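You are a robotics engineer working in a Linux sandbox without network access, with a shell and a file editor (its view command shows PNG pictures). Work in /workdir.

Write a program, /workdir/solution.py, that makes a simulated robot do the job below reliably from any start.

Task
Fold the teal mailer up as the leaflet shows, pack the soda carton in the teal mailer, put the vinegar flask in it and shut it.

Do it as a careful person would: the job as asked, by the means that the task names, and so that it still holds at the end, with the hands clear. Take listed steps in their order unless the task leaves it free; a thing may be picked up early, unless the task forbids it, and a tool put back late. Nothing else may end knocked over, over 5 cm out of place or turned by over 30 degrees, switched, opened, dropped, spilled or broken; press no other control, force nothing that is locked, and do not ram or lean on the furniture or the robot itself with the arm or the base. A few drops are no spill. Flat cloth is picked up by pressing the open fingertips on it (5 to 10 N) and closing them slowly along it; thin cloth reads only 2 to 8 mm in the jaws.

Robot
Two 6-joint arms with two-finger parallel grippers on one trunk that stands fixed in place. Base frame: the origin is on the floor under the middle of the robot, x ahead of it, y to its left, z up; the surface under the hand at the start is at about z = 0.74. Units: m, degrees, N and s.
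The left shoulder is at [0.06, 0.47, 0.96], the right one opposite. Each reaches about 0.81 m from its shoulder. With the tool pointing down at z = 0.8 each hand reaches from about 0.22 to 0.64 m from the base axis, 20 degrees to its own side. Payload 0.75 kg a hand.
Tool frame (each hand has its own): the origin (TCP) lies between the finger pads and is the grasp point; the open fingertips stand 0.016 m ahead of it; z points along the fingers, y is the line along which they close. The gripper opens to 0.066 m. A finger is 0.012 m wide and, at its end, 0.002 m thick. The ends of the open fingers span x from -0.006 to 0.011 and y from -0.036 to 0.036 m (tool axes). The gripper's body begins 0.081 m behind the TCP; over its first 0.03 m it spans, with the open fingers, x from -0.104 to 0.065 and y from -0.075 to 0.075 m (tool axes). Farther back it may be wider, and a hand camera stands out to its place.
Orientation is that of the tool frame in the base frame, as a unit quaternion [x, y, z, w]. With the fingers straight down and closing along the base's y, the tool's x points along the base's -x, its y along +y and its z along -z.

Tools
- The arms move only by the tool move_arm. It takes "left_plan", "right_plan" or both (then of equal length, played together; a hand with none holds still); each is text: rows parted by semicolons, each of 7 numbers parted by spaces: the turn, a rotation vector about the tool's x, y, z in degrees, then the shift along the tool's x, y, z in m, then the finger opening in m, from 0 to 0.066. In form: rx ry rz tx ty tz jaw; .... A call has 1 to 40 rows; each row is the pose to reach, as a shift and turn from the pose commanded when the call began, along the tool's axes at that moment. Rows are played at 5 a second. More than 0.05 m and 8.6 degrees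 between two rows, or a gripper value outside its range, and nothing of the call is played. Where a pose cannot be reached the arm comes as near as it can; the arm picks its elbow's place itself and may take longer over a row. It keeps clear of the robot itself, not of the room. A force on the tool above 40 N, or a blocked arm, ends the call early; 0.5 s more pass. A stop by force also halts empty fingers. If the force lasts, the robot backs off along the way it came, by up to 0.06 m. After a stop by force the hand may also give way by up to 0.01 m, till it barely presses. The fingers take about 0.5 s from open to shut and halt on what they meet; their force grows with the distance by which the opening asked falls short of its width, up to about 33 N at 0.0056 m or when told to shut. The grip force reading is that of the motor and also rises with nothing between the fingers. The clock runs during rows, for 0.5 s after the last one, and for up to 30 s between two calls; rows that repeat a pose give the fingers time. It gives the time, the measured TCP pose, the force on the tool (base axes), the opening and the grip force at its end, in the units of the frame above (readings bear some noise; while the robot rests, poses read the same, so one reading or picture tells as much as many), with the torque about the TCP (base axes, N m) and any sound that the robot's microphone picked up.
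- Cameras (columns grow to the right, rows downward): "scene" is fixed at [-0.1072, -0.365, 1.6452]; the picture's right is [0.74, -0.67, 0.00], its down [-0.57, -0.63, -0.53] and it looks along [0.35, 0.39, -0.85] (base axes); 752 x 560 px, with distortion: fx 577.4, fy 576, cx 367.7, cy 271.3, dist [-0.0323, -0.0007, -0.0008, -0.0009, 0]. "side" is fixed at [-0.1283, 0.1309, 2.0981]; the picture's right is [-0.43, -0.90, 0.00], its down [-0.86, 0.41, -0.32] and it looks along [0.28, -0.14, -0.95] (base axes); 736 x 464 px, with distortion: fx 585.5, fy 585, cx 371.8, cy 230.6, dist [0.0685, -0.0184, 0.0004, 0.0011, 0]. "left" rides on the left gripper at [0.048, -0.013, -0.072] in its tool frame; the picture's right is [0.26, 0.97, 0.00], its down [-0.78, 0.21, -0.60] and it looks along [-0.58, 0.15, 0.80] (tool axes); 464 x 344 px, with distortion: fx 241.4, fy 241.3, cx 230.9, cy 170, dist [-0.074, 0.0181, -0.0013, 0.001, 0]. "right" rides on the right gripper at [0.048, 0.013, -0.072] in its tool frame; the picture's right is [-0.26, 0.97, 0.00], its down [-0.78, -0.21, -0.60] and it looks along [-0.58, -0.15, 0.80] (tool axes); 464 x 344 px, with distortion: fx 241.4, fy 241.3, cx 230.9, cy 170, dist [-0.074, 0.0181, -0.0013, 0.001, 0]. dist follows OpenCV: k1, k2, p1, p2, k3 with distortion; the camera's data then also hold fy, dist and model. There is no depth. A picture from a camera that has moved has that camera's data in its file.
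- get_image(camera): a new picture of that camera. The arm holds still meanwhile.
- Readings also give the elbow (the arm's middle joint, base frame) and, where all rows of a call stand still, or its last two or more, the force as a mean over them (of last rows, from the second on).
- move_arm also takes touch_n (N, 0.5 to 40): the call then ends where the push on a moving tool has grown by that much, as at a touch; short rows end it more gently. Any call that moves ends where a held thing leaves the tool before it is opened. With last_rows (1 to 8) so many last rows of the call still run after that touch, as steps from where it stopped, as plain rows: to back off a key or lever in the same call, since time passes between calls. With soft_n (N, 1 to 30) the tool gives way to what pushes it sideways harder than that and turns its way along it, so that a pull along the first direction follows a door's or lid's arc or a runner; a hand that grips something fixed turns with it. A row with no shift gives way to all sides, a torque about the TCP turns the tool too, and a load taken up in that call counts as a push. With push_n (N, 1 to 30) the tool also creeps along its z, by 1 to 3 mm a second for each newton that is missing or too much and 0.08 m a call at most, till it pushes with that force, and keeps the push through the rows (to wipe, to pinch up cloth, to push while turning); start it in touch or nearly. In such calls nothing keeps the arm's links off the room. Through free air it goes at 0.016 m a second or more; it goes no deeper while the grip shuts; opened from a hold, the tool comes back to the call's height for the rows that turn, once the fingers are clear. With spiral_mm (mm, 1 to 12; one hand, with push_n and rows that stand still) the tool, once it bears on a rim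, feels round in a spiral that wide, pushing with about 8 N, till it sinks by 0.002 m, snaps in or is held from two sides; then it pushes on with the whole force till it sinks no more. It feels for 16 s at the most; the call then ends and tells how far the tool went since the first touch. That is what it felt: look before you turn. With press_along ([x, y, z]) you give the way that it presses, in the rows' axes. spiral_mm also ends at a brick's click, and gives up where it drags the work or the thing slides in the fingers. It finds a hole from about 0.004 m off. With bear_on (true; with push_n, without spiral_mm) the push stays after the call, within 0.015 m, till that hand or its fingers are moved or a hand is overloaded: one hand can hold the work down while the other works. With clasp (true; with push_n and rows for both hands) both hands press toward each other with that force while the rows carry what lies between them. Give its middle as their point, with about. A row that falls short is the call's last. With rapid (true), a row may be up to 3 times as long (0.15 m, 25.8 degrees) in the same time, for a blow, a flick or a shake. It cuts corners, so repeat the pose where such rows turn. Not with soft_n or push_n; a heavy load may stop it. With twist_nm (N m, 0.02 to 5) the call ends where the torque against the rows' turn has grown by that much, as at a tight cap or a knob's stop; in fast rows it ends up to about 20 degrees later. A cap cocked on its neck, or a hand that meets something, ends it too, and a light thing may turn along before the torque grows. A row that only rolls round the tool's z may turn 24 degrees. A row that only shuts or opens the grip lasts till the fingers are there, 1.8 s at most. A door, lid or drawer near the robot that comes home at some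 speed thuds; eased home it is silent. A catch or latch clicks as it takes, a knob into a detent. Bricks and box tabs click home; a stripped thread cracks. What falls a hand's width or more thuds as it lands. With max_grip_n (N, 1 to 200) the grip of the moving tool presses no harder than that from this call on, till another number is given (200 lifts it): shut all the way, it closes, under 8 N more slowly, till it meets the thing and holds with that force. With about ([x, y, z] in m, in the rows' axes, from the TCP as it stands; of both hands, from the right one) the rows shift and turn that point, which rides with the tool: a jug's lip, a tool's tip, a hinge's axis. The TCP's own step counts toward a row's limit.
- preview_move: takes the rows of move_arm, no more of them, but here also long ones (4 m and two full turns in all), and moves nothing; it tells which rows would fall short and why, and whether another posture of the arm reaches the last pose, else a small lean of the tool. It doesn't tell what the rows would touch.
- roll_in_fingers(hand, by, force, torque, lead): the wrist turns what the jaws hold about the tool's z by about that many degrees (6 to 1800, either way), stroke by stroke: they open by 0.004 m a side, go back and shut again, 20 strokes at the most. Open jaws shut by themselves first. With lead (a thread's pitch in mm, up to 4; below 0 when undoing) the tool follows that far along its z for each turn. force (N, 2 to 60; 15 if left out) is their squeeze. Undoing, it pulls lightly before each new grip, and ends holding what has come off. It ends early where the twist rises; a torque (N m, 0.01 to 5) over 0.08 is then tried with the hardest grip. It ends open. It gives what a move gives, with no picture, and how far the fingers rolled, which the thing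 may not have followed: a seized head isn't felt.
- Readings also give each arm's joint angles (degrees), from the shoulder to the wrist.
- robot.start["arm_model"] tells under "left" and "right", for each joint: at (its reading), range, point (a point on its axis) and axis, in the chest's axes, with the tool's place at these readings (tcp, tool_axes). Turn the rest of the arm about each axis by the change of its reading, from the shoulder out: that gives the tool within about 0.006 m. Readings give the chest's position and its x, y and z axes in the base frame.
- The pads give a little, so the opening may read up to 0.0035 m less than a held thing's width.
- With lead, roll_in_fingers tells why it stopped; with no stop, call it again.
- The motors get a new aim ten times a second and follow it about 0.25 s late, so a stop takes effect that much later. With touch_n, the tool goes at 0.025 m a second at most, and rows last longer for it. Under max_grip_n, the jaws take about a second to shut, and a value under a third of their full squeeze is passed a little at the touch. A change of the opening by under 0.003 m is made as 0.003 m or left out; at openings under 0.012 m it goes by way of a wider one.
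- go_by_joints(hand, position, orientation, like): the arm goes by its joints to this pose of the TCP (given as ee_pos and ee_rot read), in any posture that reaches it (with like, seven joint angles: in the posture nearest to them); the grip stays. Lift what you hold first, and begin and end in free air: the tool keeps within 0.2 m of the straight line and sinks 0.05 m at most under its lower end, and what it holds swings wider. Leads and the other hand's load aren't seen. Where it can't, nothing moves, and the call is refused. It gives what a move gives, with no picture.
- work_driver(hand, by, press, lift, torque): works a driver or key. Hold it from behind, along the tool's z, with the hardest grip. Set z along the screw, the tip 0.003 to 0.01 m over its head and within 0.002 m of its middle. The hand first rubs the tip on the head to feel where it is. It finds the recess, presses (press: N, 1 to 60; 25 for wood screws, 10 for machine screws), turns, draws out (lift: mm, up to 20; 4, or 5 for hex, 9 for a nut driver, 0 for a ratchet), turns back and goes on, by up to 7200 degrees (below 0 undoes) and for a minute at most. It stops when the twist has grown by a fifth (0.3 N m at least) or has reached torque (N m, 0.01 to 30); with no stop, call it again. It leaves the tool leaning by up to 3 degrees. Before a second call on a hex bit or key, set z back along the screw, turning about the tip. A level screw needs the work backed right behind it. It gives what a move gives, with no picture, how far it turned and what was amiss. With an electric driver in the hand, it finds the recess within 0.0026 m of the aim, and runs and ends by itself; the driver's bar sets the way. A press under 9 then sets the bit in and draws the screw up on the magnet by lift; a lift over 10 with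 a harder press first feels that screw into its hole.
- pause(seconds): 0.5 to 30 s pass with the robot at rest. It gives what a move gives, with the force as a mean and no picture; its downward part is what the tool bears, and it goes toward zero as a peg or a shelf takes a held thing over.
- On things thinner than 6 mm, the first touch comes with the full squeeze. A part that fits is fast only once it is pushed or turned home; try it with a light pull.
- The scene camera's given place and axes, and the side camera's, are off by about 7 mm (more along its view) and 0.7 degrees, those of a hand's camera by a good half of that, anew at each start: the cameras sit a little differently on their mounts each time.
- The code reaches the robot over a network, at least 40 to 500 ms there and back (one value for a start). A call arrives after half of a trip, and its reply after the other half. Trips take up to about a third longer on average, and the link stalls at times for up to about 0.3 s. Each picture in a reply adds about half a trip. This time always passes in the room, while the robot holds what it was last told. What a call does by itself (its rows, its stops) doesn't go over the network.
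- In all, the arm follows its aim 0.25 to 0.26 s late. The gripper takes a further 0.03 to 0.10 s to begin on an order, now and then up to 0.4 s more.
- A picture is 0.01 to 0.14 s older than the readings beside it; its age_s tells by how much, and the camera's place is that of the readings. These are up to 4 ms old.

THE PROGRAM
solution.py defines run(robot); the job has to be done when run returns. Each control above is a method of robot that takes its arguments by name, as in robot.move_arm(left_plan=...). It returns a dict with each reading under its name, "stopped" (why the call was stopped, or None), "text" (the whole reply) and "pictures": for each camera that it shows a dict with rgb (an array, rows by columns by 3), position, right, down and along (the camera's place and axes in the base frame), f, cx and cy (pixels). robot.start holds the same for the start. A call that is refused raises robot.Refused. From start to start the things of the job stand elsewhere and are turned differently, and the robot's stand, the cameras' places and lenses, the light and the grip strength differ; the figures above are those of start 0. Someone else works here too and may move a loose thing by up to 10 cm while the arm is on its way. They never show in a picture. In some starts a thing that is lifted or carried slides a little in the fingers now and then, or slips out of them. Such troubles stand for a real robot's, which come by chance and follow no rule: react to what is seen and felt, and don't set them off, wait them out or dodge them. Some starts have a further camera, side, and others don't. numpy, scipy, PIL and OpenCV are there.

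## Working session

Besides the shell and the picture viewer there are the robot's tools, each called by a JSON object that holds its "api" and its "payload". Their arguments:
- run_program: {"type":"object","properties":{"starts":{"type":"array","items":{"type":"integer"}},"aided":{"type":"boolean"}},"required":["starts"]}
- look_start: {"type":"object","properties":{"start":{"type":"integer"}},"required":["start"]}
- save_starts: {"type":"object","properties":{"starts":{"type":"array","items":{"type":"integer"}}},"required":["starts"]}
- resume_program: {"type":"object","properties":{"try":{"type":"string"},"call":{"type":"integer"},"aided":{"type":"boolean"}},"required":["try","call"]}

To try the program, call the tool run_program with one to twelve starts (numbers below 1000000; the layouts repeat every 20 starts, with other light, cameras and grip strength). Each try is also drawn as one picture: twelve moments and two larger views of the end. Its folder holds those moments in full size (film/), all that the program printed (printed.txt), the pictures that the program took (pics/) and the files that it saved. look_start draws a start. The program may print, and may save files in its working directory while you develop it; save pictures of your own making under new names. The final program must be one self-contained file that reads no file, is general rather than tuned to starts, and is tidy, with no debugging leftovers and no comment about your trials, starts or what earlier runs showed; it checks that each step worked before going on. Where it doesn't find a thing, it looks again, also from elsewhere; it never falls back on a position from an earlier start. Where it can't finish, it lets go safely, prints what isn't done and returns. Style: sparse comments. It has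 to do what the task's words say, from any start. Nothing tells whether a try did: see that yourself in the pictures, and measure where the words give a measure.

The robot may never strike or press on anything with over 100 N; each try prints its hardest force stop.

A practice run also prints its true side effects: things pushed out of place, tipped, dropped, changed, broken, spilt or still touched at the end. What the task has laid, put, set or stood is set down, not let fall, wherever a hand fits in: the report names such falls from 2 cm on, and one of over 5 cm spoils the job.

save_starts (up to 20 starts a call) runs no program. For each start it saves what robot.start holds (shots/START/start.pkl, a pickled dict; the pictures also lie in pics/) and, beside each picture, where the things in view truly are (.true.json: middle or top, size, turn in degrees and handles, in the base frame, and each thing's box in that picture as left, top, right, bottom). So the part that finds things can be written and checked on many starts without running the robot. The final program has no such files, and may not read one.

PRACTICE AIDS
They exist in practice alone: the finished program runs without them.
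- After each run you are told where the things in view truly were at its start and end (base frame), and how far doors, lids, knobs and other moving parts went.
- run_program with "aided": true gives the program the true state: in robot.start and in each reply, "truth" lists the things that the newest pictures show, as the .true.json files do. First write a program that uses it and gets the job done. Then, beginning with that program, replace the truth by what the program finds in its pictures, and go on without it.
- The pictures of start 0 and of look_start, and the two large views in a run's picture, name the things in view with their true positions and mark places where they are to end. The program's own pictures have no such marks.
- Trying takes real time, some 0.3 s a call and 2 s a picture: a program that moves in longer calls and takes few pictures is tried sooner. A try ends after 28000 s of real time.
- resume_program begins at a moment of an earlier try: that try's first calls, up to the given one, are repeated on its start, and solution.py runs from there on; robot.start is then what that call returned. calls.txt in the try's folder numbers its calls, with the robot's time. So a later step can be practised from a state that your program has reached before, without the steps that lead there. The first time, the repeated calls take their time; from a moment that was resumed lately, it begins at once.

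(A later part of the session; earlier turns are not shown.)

```bash
cd /workdir; cat dev/steps.py
```

```text
def require(condition, trouble):
    if not condition:
        raise Failed(trouble)


class Folder:
    """The hand movements that fold the mailer. Places are in mm, given for the left hand and mirrored for the right."""

    def __init__(self, rig, box):
        self.rig, self.box = rig, box

    def aim(self, arm, place, facing, lean=(0, 0), jaw=0.0, force=(0, 0, 0)):
        mirror = np.array([1, arm.side, 1])
        return self.box.aim(mirror * place, arm.side * facing, mirror[:2] * lean, jaw, mirror * force)

    def go(self, arm, *aims, **options):
        self.rig.move({arm: aims}, **options)

    def reach(self, arm, aim, height=80):
        self.go(arm, *arm.over(aim, self.box.at(0, 0, height)[2]))
        arm.learn()

    def grip(self, arm, width, force=200):
        self.go(arm, arm.aim.but(jaw=0), max_grip_n=force)
        require(-2.4 < arm.width * 1000 - width < 4, f'the {arm.name} hand missed its hold')

    def take(self, arm, grip, width=3, back=45, height=80):
        self.reach(arm, grip.shifted(-grip.R[:, 2] * back / 1000), height)
        self.go(arm, grip, speed=0.06)
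        self.grip(arm, width)

    def bear(self, arm, newtons):
        self.go(arm, arm.aim.but(force=-newtons * Z), yielding=True)

    def let_go(self, arm, jaw=0.0, back=40):
        loose = arm.aim.shifted(0)
        self.go(arm, loose, loose.but(jaw=jaw / 1000), loose.but(jaw=jaw / 1000), max_grip_n=200, yielding=True)
        self.go(arm, arm.aim.shifted(-loose.R[:, 2] * back / 1000), speed=0.08)
        arm.learn()

    def pin(self, arm, x, y, lean=(0, 24), facing=180, jaw=0.0, newtons=18):
        down = self.aim(arm, (x, y, 3), facing, lean, jaw)
        self.reach(arm, down.shifted(mm(0, 0, 15)))
        self.go(arm, down, down.but(force=-newtons * Z), speed=0.03)

    def pry(self, arm):
        """Presses a pad against the back ear's edge and lifts it by friction, so that its crease takes a set."""
        def aim(degrees, push=0.0, press=0.0, gap=0.0):
            (y, z), against = polar(53, degrees), np.array([0, *polar(1, 0.7 * degrees)])
            pad = self.aim(arm, (78, 90 + y + gap, z), 180, (0, 8), 45, -push * against - press * Z)
            return pad.but(p=pad.p + pad.R[:, 1] * np.sign(pad.R[2, 1]) * pad.jaw / 2)

        first = max(0.0, self.box.angles['back ear', arm.side] - 3)
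        press = 2 if first < 2 else 0
        self.reach(arm, aim(first, gap=9).shifted(mm(0, 0, 15)))
        self.go(arm, aim(first, gap=9), aim(first, 0, press, gap=9), aim(first, 0, press), *[aim(first, 8.5, press)] * 2, speed=0.03)
        self.go(arm, *(aim(degrees, 7) for degrees in np.linspace(first + 10, 65, 5)), speed=0.035)
        self.box.angles['back ear', arm.side] = 31
        self.go(arm, aim(65), aim(65, gap=12).shifted(mm(0, 0, 20)), speed=0.06)

    def back_ear(self, arm):
        def aim(degrees, radius):
            y, z = polar(radius, degrees)
            return self.aim(arm, (82, 90 + y, 1.5 + z), 180, (0, 30))

        self.reach(arm, aim(30, 78))
        self.box.angles['back ear', arm.side] = 170
        self.go(arm, aim(3, 62), *(aim(degrees, 38) for degrees in np.linspace(6, 166, 9)), speed=0.06)
        self.box.angles['back ear', arm.side] = 88
        self.go(arm, aim(135, 40), aim(100, 42), aim(60, 50), aim(55, 80), speed=0.08)

    def crank(self, holds, angles, place=None):
        """Brings the mailer to these crease angles, and squarely to the place, by the panels that the hands hold."""
        box, ways = self.box, {arm: [] for arm in holds}
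        start = box.folded({})
        for part in np.linspace(0, 1, 2 + int(max(abs(angles[key] - start.angles[key]) for key in angles) / 12))[1:]:
            box.angles.update({key: start.angles[key] * (1 - part) + angles[key] * part for key in angles})
            if place is not None:
                box.p[:2], box.yaw = start.p[:2] + (place - start.p[:2]) * part, start.yaw * (1 - part)
            for arm, panel in holds.items():
                ways[arm].append(start.carried(arm.aim, panel, box))
        self.rig.move(ways, speed=0.06, yielding=True)
        require(all(arm.width > 0.0006 for arm in holds), 'the mailer slipped from the fingers')

    def take_back(self, arm):
        ear = 'back ear', arm.side
        square = self.box.folded({ear: 90, 'back': 0})
        self.take(arm, square.carried(self.aim(arm, (82, 90, 24), 180, (18, 0), 30), ear, self.box))

    def take_front(self, arm):
        standing = self.box.folded({'base': 0, 'front': 90})
        tilt = self.box.angles['base'] - 8
        held = self.box.folded({'base': tilt, 'back': self.box.angles['back'] - 8, 'front': 60 - tilt})
        grip = standing.carried(self.aim(arm, (-56.5, 45, 31.5), 90, jaw=66), 'front', held)
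        self.reach(arm, grip.shifted(-grip.R[:, 2] * 0.05), 130)
        self.go(arm, grip, speed=0.06)
        self.box.angles.update(held.angles)
        self.go(arm, grip.but(jaw=0.03), grip.but(jaw=0.015), grip.but(jaw=0), grip.but(jaw=0), yielding=True)
        require(arm.width > 0.0006, f'the {arm.name} hand missed the front wall')

    def front_wall(self, arm):
        def aim(degrees, radius, push=0.0):
            x, z = polar(1, degrees)
            return self.aim(arm, (-56.5 - radius * x, 64, 1.5 + radius * z), 15, (-4, 13), 0, (push * z, 0, push * x))

        self.reach(arm, aim(45, 85))
        self.go(arm, aim(25, 60), aim(45, 47), aim(70, 44), aim(95, 44, 3), speed=0.05)
        self.box.angles['front'] = 145
        self.go(arm, aim(120, 45, 5), aim(138, 46, 9), speed=0.05)
        self.rig.wait(8)
        self.box.angles.update({'front': 87, ('front ear', 1): -10, ('front ear', -1): -10})
        self.go(arm, aim(110, 50), aim(60, 55), aim(60, 80), speed=0.08)

    def front_ear(self, arm):
        """One finger stays outside the wall while the other sweeps the ear round, till both squeeze it flat."""
        def aim(degrees, jaw, z=30):
            x, y = np.array([-61, 64]) + polar(jaw / 2, degrees)
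            return self.aim(arm, (x, y, z), 90 + degrees, (-degrees / 25, 22), jaw)

        self.reach(arm, aim(95, 66).shifted(self.box.R @ mm(-25, 0, 0)))
        self.go(arm, aim(90, 66), aim(70, 64), aim(50, 55), speed=0.05, yielding=True)
        self.go(arm, aim(30, 46), aim(12, 36), aim(0, 28), speed=0.05, yielding=True)
        self.box.angles['front ear', arm.side] = 168
        self.go(arm, aim(0, 18), aim(0, 9), aim(0, 9), speed=0.05, yielding=True)
        self.box.angles['front ear', arm.side] = 90
        self.go(arm, aim(0, 28), aim(25, 46), aim(45, 62), aim(45, 62, 75), speed=0.06, yielding=True)

    def hold_front(self, arm, y=0, lean=0):
        standing = self.box.folded({'front': 90})
        self.take(arm, standing.carried(self.aim(arm, (-56.5, y, 39), 90, (0, lean), 30), 'front', self.box))

    def heel_over(self, arm):
        """With the far side flap pinned, tips the mailer onto it and back, which leaves that flap raised."""
        level, crease = arm.aim, self.box.at(0, -93 * arm.side, 1.5)

        def aim(degrees):
            R = turn(self.box.R[:, 0], arm.side * degrees)
            return level.but(p=crease + R @ (level.p - crease), R=R @ level.R)

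        self.box.angles['outer', -arm.side] = 18
        self.go(arm, *map(aim, (11, 22, 33, 44, 44, 32, 20)), speed=0.06, yielding=True)
        self.let_go(arm.other, 0, 80)
        self.go(arm, aim(10), level, speed=0.06, yielding=True)

    def hold_back(self, arm):
        """Stands the back wall up by its ear and keeps the mailer pressed down by it."""
        ear, box = ('back ear', arm.side), self.box
        held, first = box.folded({ear: 90, 'back': 87}), box.folded({ear: 80})
        self.take(arm, held.carried(self.aim(arm, (26, 90, 16), 0, (-30, 0), 40), ear, first), back=50)
        box.angles.update(first.angles)
        self.crank({arm: ear}, {ear: 90, 'back': 87})
        self.bear(arm, 12)

    def at_wall(self, arm, y, z, lean=0, jaw=0.0, facing=0):
        """A pose at the side wall, by the inner fingertip's place."""
        across, down = polar(jaw / 2, lean)
        return self.aim(arm, (-12, y + across, z - down), facing, (-4, lean), jaw)

    def expect(self, arm, *angles):
        self.box.angles.update({(name, arm.side): angle for name, angle in zip(WALL, angles)})

    def sweep_wall(self, arm):
        """Stands the side flap up against the ears; one that is already bent is caught between the jaws."""
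        aim = partial(self.at_wall, arm)

        def arc(radius, degrees, lean, facing):
            y, z = polar(radius, degrees)
            return aim(93 + y, 1.5 + z, lean, 0, facing)

        if self.box.angles['top', arm.side] < 20:
            way = [aim(228, 12, 35, 0, 75), aim(212, 9, 38, 0, 75), arc(112, 12, 38, 72), arc(105, 26, 38, 65),
                   arc(102, 42, 35, 50), arc(100, 60, 30, 30), arc(100, 78, 22, 12), arc(98, 96, 15, 0)]
        else:
            way = [aim(175, 85, 40, 56, 18), aim(112, 72, 40, 56, 12), aim(85, 74, 33, 56, 6)]
        self.reach(arm, way[0], 125)
        self.expect(arm, 90, 84, 60)
        self.go(arm, *way, speed=0.05, yielding=True)

    def roll_wall(self, arm):
        """Rolls the standing flap over the ears and down between the jaws."""
        aim = partial(self.at_wall, arm)
        self.go(arm, aim(74, 90, 26, 50, 4), aim(62, 79, 22, 56), aim(58, 64, 15, 54), aim(61, 48, 12, 43), aim(64, 35, 8, 35),
                speed=0.04, yielding=True)
        self.go(arm, aim(68, 22, 3, 30), aim(70, 12, 0, 27), speed=0.04, yielding=True)
        self.rig.wait(6)
        self.expect(arm, 90, 81, 98)

    def seat(self, arm):
        """A hard pinch brings the tabs over their slots; a light one, drawn down the wall, lets them drop in."""
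        aim = partial(self.at_wall, arm)
        self.go(arm, aim(76, 12, 0, 19), aim(84, 12, 0, 11), aim(89.5, 12), aim(89.5, 12), speed=0.04, yielding=True)
        for _ in range(3):
            if arm.width > 0.0098:
                self.go(arm, aim(91, 15), aim(89.5, 12), yielding=True)
        down = arm.aim.but(force=-10 * Z)
        self.go(arm, down, *[down.but(jaw=arm.width + 0.0002)] * 6, yielding=True)
        self.let_go(arm, 24, 65)

    def hold_side(self, arm):
        self.take(arm, self.aim(arm, (-15, 89.5, 35), 0, (-8, 0), 36), 10, 40)
        self.bear(arm, 6)

    def lean_lid(self, arm):
        def aim(degrees):
            z, x = polar(75, degrees)
            return self.aim(arm, (51 + x, 50, 60 + z), 0, (-35, 0))

        self.reach(arm, aim(-20))
        self.box.angles['lid'] = -36
        self.go(arm, aim(0), aim(18), aim(36), speed=0.06)
        self.box.angles['lid'] = -9
        self.go(arm, aim(-20))

    def hold_tuck(self, arm):
        standing = self.box.folded({'back': 90, 'lid': 0, 'tuck': 0})
        self.take(arm, standing.carried(self.aim(arm, (56.5, 45, 190), 90, (0, 27), 44), 'tuck', self.box), 3, 50, 200)

    def wing(self, arm):
        """One finger stays behind the lid while the other sweeps the wing round and flat against it."""
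        standing = self.box.folded({'back': 90, 'lid': 0})

        def aim(degrees, radius, push=0.0, behind=8):
            y, x = polar(1, degrees)
            jaw = max(0.0, radius * x + behind)
            place = 56.5 - radius * x + jaw / 2, 82 + radius * y, 124
            return standing.carried(self.aim(arm, place, 270, (0, 56), jaw, (-push * y, -push * x, 0)), 'lid', self.box)

        self.reach(arm, aim(-15, 80), 120)
        self.go(arm, aim(-30, 48), aim(0, 40, 3), aim(25, 42, 3), aim(50, 42, 2.5), aim(75, 40, 2), aim(100, 37, 2), speed=0.05)
        self.box.angles['wing', arm.side] = 170
        self.go(arm, aim(125, 34, 1.5, 3), aim(150, 32, 1, 2), *[aim(168, 30, 0, 2)] * 8, speed=0.05, yielding=True)
        self.box.angles['wing', arm.side] = 96
        self.go(arm, aim(140, 34), aim(105, 34), aim(70, 42), aim(35, 70), speed=0.08, yielding=True)

    def steady(self, arm):
        """Both fingertips bear on top of a side wall, clear of the lid's way."""
        down = self.aim(arm, (-5, 87, 64), 270, (0, 45), 60)
        self.reach(arm, down.shifted(mm(0, 15 * arm.side, 15)), 100)
        self.go(arm, down.shifted(mm(0, 0, 6)), down, down.but(force=-18 * Z), speed=0.03)

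    def tuck_in(self, arm):
        """Astride the lid's ridge, one fingertip steers the tuck flap inside the front wall; the other presses the lid home."""
        def astride(lid, tuck, lean=0, push=0.0):
            ridge = np.add((56.5, 60), polar(110.5, 90 + lid))
            front = ridge + polar(38, 90 + lid + tuck) + polar(1.5, lid + tuck)
            across, out = np.array(polar(1, -lean)), np.array(polar(1, lid))
            jaw = np.clip(((ridge - front) @ out + 2.5) / (across @ out), 46, 66)
            x, z = front + across * jaw / 2
            return self.aim(arm, (x, 0, z + 1.4), 90, (lean, 20), jaw, (push * out[1], 0, -push * out[0]))

        def on_lid(radius, lid, push):
            z, x = polar(radius, lid)
            return self.aim(arm, (28 - x, 0, 54 + z), 90, (-18, 20), 60, -push * Z)

        angles = self.box.angles
        first = astride(angles['lid'] + angles['back'] - 90, angles['tuck'])
        self.reach(arm, first.shifted(mm(0, 0, 25)), 225)
        angles.update(lid=65, tuck=109)
        self.go(arm, first, astride(0, 70, 0, 2), astride(10, 82, 0, 3), astride(25, 88, 0, 3.5), astride(38, 96, 0, 3.5),
                astride(47, 109, -4, 3.3), astride(54, 111, -10, 3.2), astride(60, 111, -15, 3), astride(66, 108, -18, 2.5),
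                speed=0.03, yielding=True)
        angles.update(lid=91, tuck=88)
        self.go(arm, on_lid(72, 69, 2), on_lid(85, 76, 3), on_lid(88, 84, 3), on_lid(88, 90, 3), on_lid(88, 91, 8), speed=0.03)
        self.rig.wait(6)
        self.let_go(arm, 60, 50)
```

```bash
cd /workdir; cat dev/job.py
```

```text
WORK = np.array([0.365, 0.0])
LOOKOUTS = ((0, 190, 190), 100, (0, 15)), ((-40, 130, 260), 140, (-10, 0)), ((80, 170, 230), 70, (0, 20))
SURVEYS = (((250, 330, 220), 180, (10, 0)), ((400, 480, 220), 90, (0, 0)), ((500, 260, 220), 60, (-20, 0)),
           ((240, 160, 240), 160, (0, 0)))
GAUGE_POSES = (((120, 130, 120), 10, (-5, 25)), ((80, 140, 70), 0, (-30, 0)), ((100, 160, 80), 80, (15, 25)),
               ((-20, 150, 110), 100, (-10, 20)), ((-10, 150, 70), 125, (-15, 0)), ((-20, 120, 70), 175, (0, 5)),
               ((30, 110, 110), 200, (15, 30)), ((60, 130, 120), 265, (0, 50)), ((-40, 120, 90), 240, (0, 35)))


class Job(Folder):
    """The stages of the job. Each begins and ends with both hands free, and can be begun again."""

    def __init__(self, rig):
        super().__init__(rig, Mailer([0.33, 0.0, 0.745]))
        self.carton, self.flask = carton(), flask()
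        self.latched, self.flat_place, self.before = set(), WORK, {}

    def stages(self):
        left, right = self.rig.left, self.rig.right
        return {
            'find the mailer': self.gauge,
            'fold the left back ear': partial(self.fold_back_ear, left),
            'fold the right back ear': partial(self.fold_back_ear, right),
            'raise the back and front walls': partial(self.raise_walls, left),
            'fold the front wall and its left ear': partial(self.fold_front, left),
            'roll in the left wall': partial(self.roll_side, left, self.hold_back),
            'fold the right front ear': partial(self.fold_last_ear, right),
            'roll in the right wall': partial(self.roll_side, right, self.hold_side),
            'pack the soda carton': partial(self.pack, self.carton, 30),
            'put the vinegar flask in': partial(self.pack, self.flask, -34),
            'fold the left wing': partial(self.fold_wing, left),
            'fold the right wing': partial(self.fold_wing, right),
            'shut the mailer': partial(self.shut, left),
        }

    def views(self, aims, height=100, margin=5):
        self.rig.move({arm: arm.over(aim, self.box.at(0, 0, height)[2]) + [aim] for arm, aim in aims.items()})
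        views = []
        for arm in aims:
            arm.learn()
            view = View(arm, self.rig.picture(arm))
            ahead = [part for part in hand_parts(arm.other) if ((part - view.p) @ view.R[:, 2]).min() > 0.01]
            view.hide(hand_parts(arm)[:2] + ahead, margin)
            views.append(view)
        return views

    def look(self, *arms, away=170):
        """Brings what is known of the mailer up to date, from beside it."""
        arms, angles = arms or (self.rig.left, self.rig.right), self.box.angles
        views = self.views({arm: self.aim(arm, (-20, away, 115), 92 + 8 * arm.side * (1 - len(arms)), (-10, 20), 66) for arm in arms})
        fixed = {(name, side) for name in LATCHED for side in self.latched}
        doubts = {name: 4.0 for name in PANELS if name not in fixed and (angles[name] or name == 'lid' and angles['back'])}
        groups = [[name] for name in PANELS if name[0] not in WALL] + [[(name, side) for name in WALL] for side in (1, -1)]
        unsure = [[{name: angles[name] + (self.before[name] - angles[name]) * part for name in group}
                   for part in np.linspace(0, 1, 2 + int(change / 22))[1:]]
                  for group in groups if group[0] not in fixed and (change := abs(angles[group[0]] - self.before[group[0]])) > 8]
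        fit = track(views, self.box, doubts, unsure)
        due, share = agreement(views, fit)
        require(due > 40 and share > 0.55, 'the mailer does not look as it should')
        self.box.p, self.box.yaw = fit.p, fit.yaw
        angles.update(fit.angles)

    def park(self, arm):
        self.reach(arm, self.aim(arm, (0, 300, 130), 100, (0, 10), 66))

    def stand_back(self):
        """Lets go of whatever the hands hold and lifts them clear."""
        for arm in self.rig.arms.values():
            arm.aim = Aim(*arm.tip(), arm.aim.jaw)
            with suppress(Failed):
                self.let_go(arm, min(66, arm.width * 1000 + 20) if arm.width > 0.0006 else 0, 55)

    def gauge(self):
        """Finds the flat blank, and measures each hand's errors on it."""
        arms = self.rig.arms.values()
        for pose in LOOKOUTS:
            views = self.views({arm: self.aim(arm, *pose, 66) for arm in arms}, margin=18)
            found = search(views, self.box, 0.21)
            if overlap(views, found) > 3000:
                break
        else:
            raise Failed('no teal mailer is in sight')
        self.box.p[:2] = np.clip(found.p[:2], (0.3, -0.07), (0.35, 0.07))
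        views = [view for pose in GAUGE_POSES for view in self.views({arm: self.aim(arm, *pose, 66) for arm in arms}, 60, 18)]
        self.box = calibrate(views, found)
        for arm in arms:
            arm.aim = Aim(*arm.tip(), OPEN)
        require(agreement(views, self.box)[1] > 0.62, 'the pictures of the blank do not agree')
        self.flat_place = np.array([np.clip(self.box.p[0] + 0.01, 0.3, 0.345), WORK[1]])

    def prepare(self):
        """Makes sure that the mailer lies where the hands have room, with nothing in the way of its flaps."""
        self.look()
        if len(self.latched) < 2:
            self.locate(self.carton, self.flask)
            for item in (self.carton, self.flask):
                x, y, _ = np.abs(item.outline()).T
                if np.any(y < np.where(x < WORK[0] + 0.075, 0.27, 0.22)):
                    self.shift(item, self.put_aside)
        self.centre(WORK if self.box.angles['front'] > 42 else self.flat_place)

    def centre(self, place):
        """Slides the mailer to where the hands have room, if it is not there."""
        off = lambda: max(np.linalg.norm(self.box.p[:2] - place) / 0.025, abs(self.box.yaw) / 6)
        if off() > 1:
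            arm = self.rig.left if self.box.p[1] > 0 else self.rig.right
            self.park(arm.other)
            if self.box.angles['front'] > 42:
                self.hold_front(arm)
                self.crank({arm: 'front'}, {'base': 0}, place)
                self.let_go(arm, 30, 45)
            else:
                self.pin(arm, 0, 20, (0, 10), 90, 66, 7)
                self.crank({arm: 'base'}, {'base': 0}, place)
                self.let_go(arm, 66)
            self.look()
            require(off() < 1.3, 'the mailer did not slide into place')

    def fold_back_ear(self, arm):
        ear, angles = ('back ear', arm.side), self.box.angles
        self.pin(arm.other, 42, 15)
        self.look(arm)
        for _ in range(6):
            if angles[ear] > 76:
                break
            (self.pry if angles[ear] < 22 else self.back_ear)(arm)
            self.look(arm)
        self.let_go(arm.other)
        require(angles[ear] > 72, 'the ear does not stay up')

    def raise_walls(self, arm):
        other, angles = arm.other, self.box.angles
        ear = 'back ear', other.side
        if angles['front'] < 42:
            self.take_back(other)
            if angles['back'] < 25:
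                ears = {arm: ('back ear', arm.side), other: ear}
                self.take_back(arm)
                self.crank(ears, {'back': 55}, WORK)
                self.crank(ears, {'back': 78})
                self.rig.wait(3)
                self.crank(ears, {'back': 55})
                self.crank(ears, {'back': 35}, self.flat_place)
                self.let_go(arm, 30, 55)
                self.look(arm)
            self.crank({other: ear}, {'base': min(angles['back'] - 2, 33)}, self.flat_place)
            self.take_front(arm)
            self.let_go(other, 30, 55)
            self.reach(other, self.aim(other, (0, 190, 140), 100, (-5, 20), 66), 100)
            self.crank({arm: 'front'}, {'base': 0, 'front': 88, 'back': 35}, WORK)
            self.crank({arm: 'front'}, {'front': 120}, WORK)
            self.crank({arm: 'front'}, {'front': 75})
            self.let_go(arm, 40, 45)
            angles['front'] = 57
            self.look()
        require(angles['front'] > 42 and angles['back'] > 22, 'the walls do not stay up')

    def fold_front(self, arm):
        ear, angles = ('front ear', arm.side), self.box.angles
        self.pin(arm.other, 22, 32, (0, 21))
        self.look(arm)
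        if angles['front'] < 80 and angles[ear] < 20:
            self.front_wall(arm)
            self.look(arm)
            require(angles['front'] > 80, 'the front wall does not stand')
        self.fold_front_ear(arm)
        self.let_go(arm.other, 0, 80)

    def fold_front_ear(self, arm):
        ear, angles = ('front ear', arm.side), self.box.angles
        if angles[ear] < 78:
            self.front_ear(arm)
            self.look(arm)
        require(angles[ear] > 78, 'the ear does not stay in')

    def fold_last_ear(self, arm):
        self.hold_side(arm.other)
        if self.box.angles['lid'] > -6:
            self.lean_lid(arm)
        self.look(arm)
        self.fold_front_ear(arm)
        self.let_go(arm.other, 30, 50)

    def roll_side(self, arm, hold):
        outer, rig = ('outer', arm.side), self.rig
        if self.box.angles[outer] < 9:
            self.park(arm)
            self.hold_front(arm.other, 38, 38)
            self.crank({arm.other: 'front'}, {'base': 0}, WORK - (0, 0.02 * arm.side))
            self.look(arm, away=200)
            self.pin(arm, -10, 180, newtons=12)
            self.heel_over(arm.other)
            self.crank({arm.other: 'front'}, {'base': 0}, WORK)
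            self.let_go(arm.other, 30, 45)
            self.look()
            require(self.box.angles[outer] > 9, 'the side flap does not stay up')
        if arm.side not in self.latched:
            hold(arm.other)
            self.look(arm)
            clicks = rig.clicks
            for back, step in ((82, self.sweep_wall), (88, self.roll_wall)):
                if not self.latched:
                    self.crank({arm.other: ('back ear', -arm.side)}, {'back': back})
                step(arm)
            self.seat(arm)
            if rig.clicks < clicks + 2:
                self.steady(arm)
                self.let_go(arm, 60, 20)
            require(rig.clicks >= clicks + 2, 'the tabs did not click home')
            self.latched.add(arm.side)
            self.box.angles.update({(name, arm.side): angle for name, angle in LATCHED.items()})
            self.look(arm)
            self.let_go(arm.other, 30, 60)

    def on_bench(self, arm, place, facing=0, lean=(-8, 0), jaw=0.0):
        """A pose like those of aim, but measured from the robot rather than from the mailer."""
        return Folder(self.rig, Mailer(self.box.p * Z)).aim(arm, place, facing, lean, jaw)

    def spot(self, views, item):
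        x = find(views, item, self.box.p[2] + 0.001)
        if x is not None:
            item.p, item.yaw = x[:3], x[3]
        return x is not None

    def locate(self, *items):
        for pose in SURVEYS:
            views = self.views({arm: self.on_bench(arm, *pose, 66) for arm in self.rig.arms.values()})
            items = [item for item in items if not self.spot(views, item)]
            if not items:
                return
        raise Failed(f'the {items[0].name} is not in sight')

    def within(self, points, x, y):
        return bool(np.all(np.abs((points - self.box.at(2, 0, 0)) @ self.box.R)[..., :2] < mm(x, y)))

    def grasp(self, arm, item):
        """The hold across the item's width that suits the wrist and keeps the hand off the robot's base."""
        x, y, _ = item.p
        least = 75 if x < 0.32 else 14 - math.degrees(math.atan2(0.47 - arm.side * y, x - 0.06))
        facing = arm.side * ((arm.side * item.yaw - least) % 180 + least)
        away = np.clip(250 * (0.285 - x), 0, 14) * -math.sin(math.radians(facing))
        return Aim(item.p + mm(0, 0, 6), turn(Z, facing) @ upright(0, (-8, away)), OPEN)

    def pick(self, arm, item):
        for _ in range(5):
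            grip, before = self.grasp(arm, item), item.p
            views = self.views({arm: grip.shifted(mm(0, 0, 75) + grip.R[:, 0] * 0.012)})
            require(self.spot(views, item), f'the {item.name} is no longer there')
            if np.linalg.norm(item.p - before) < 0.012:
                break
        grip = self.grasp(arm, item)
        self.go(arm, *arm.swing(arm.aim, grip.shifted(mm(0, 0, 60))), speed=0.06)
        self.go(arm, grip, speed=0.025, touch_n=12)
        self.grip(arm, item.width, 10)
        self.go(arm, arm.aim.shifted(mm(0, 0, 14)), speed=0.06)

    def shift(self, item, put):
        """Picks the item up, turns it lengthwise clear of the mailer, and puts it. It is never let go in the air."""
        arm = self.rig.left if item.p[1] > self.box.p[1] else self.rig.right
        self.park(arm.other)
        self.pick(arm, item)
        try:
            if not self.within(item.p, 60, 90):
                turned = self.on_bench(arm, (380, 300, 20))
                self.go(arm, *arm.swing(arm.aim, arm.aim.but(p=turned.p)), *arm.swing(arm.aim.but(p=turned.p), turned))
            put(arm, item)
        except Failed:
            if arm.width > item.width / 2000 and arm.aim.jaw == 0:
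                self.put_aside(arm, item, 95)
            raise

    def set_down(self, arm, item, aim):
        self.go(arm, aim.shifted(Z * (arm.aim.p[2] - aim.p[2] - 0.008)), speed=0.06)
        with suppress(Failed):
            self.go(arm, aim, speed=0.025, touch_n=8)
        require(arm.tip()[0][2] < aim.p[2] + 0.016 and arm.width > item.width / 2000, f'the {item.name} did not go down')
        self.go(arm, aim.but(jaw=(item.width + 7) / 1000), max_grip_n=200)
        self.go(arm, arm.aim.shifted(mm(-8, 0, 80)), speed=0.08)

    def put_aside(self, arm, item, height=20):
        aside = self.on_bench(arm, (495, 280, 7))
        self.reach(arm, aside.shifted(mm(0, 0, 13)), height)
        self.set_down(arm, item, aside)

    def put_in(self, y, arm, item):
        def place(x, z):
            return self.aim(arm, (x, y * arm.side, z), 0, (-8, 0))

        self.look(arm.other)
        self.reach(arm, place(-14, 90), 90)
        self.look(arm.other)
        held = np.r_[arm.tip()[0] - mm(0, 0, 7), self.box.yaw]
        score = partial(likeness, self.views({arm: arm.aim}, 0), item)
        x = climb(score, max((held + (slide / 1000, 0, -sag / 1000, yaw) for slide in range(-18, 19, 2)
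                              for sag in (0, 4, 8) for yaw in (0, 180)), key=score), (0.002, 0.002, 0.002, 2))
        self.set_down(arm, item, place(2 + 1000 * (held - x)[0], 10))

    def pack(self, item, y):
        def packed():
            return self.within(item.outline(), 55, 77) and abs((item.p - self.box.p) @ self.box.R[:, 1] - y / 1000) < 0.018

        self.locate(item)
        if not packed():
            self.shift(item, partial(self.put_in, y))
            self.look()
            arm = self.rig.left if y > 0 else self.rig.right
            views = self.views({arm: self.aim(arm, (-8, abs(y), 110), 0, (-12, 0), 66)})
            require(self.spot(views, item) and packed(), f'the {item.name} does not lie well in the mailer')

    def fold_wing(self, arm):
        wing, angles = ('wing', arm.side), self.box.angles
        if angles[wing] < 86:
            self.hold_tuck(arm.other)
            self.bear(arm.other, 6)
            self.look(arm, away=200)
            self.wing(arm)
            self.let_go(arm.other, 30, 45)
            self.look(away=200)
        require(angles[wing] > 86, 'the wing does not stay in')

    def shut(self, arm):
        angles = self.box.angles
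        self.steady(arm.other)
        if angles['tuck'] < 35:
            self.hold_tuck(arm)
            self.crank({arm: 'tuck'}, {'tuck': 100, 'lid': -17})
            self.rig.wait(3)
            self.crank({arm: 'tuck'}, {'tuck': 52, 'lid': -7})
            self.let_go(arm, 30, 45)
        self.tuck_in(arm)
        self.let_go(arm.other, 60)
        self.look()
        require(angles['lid'] > 85, 'the lid does not stay shut')


def run(robot):
    job = Job(Rig(robot))
    stages = job.stages()
    for done, (name, stage) in enumerate(stages.items()):
        job.before = dict(job.box.angles)
        for attempt in range(4):
            try:
                if done:
                    job.prepare()
                stage()
                break
            except Failed as trouble:
                print(f'Trying to {name}: {trouble}.')
                job.stand_back()
        else:
            print('Not done: ' + ', '.join(list(stages)[done:]) + '.')
            return
    print('The mailer is folded, packed and shut.')
```

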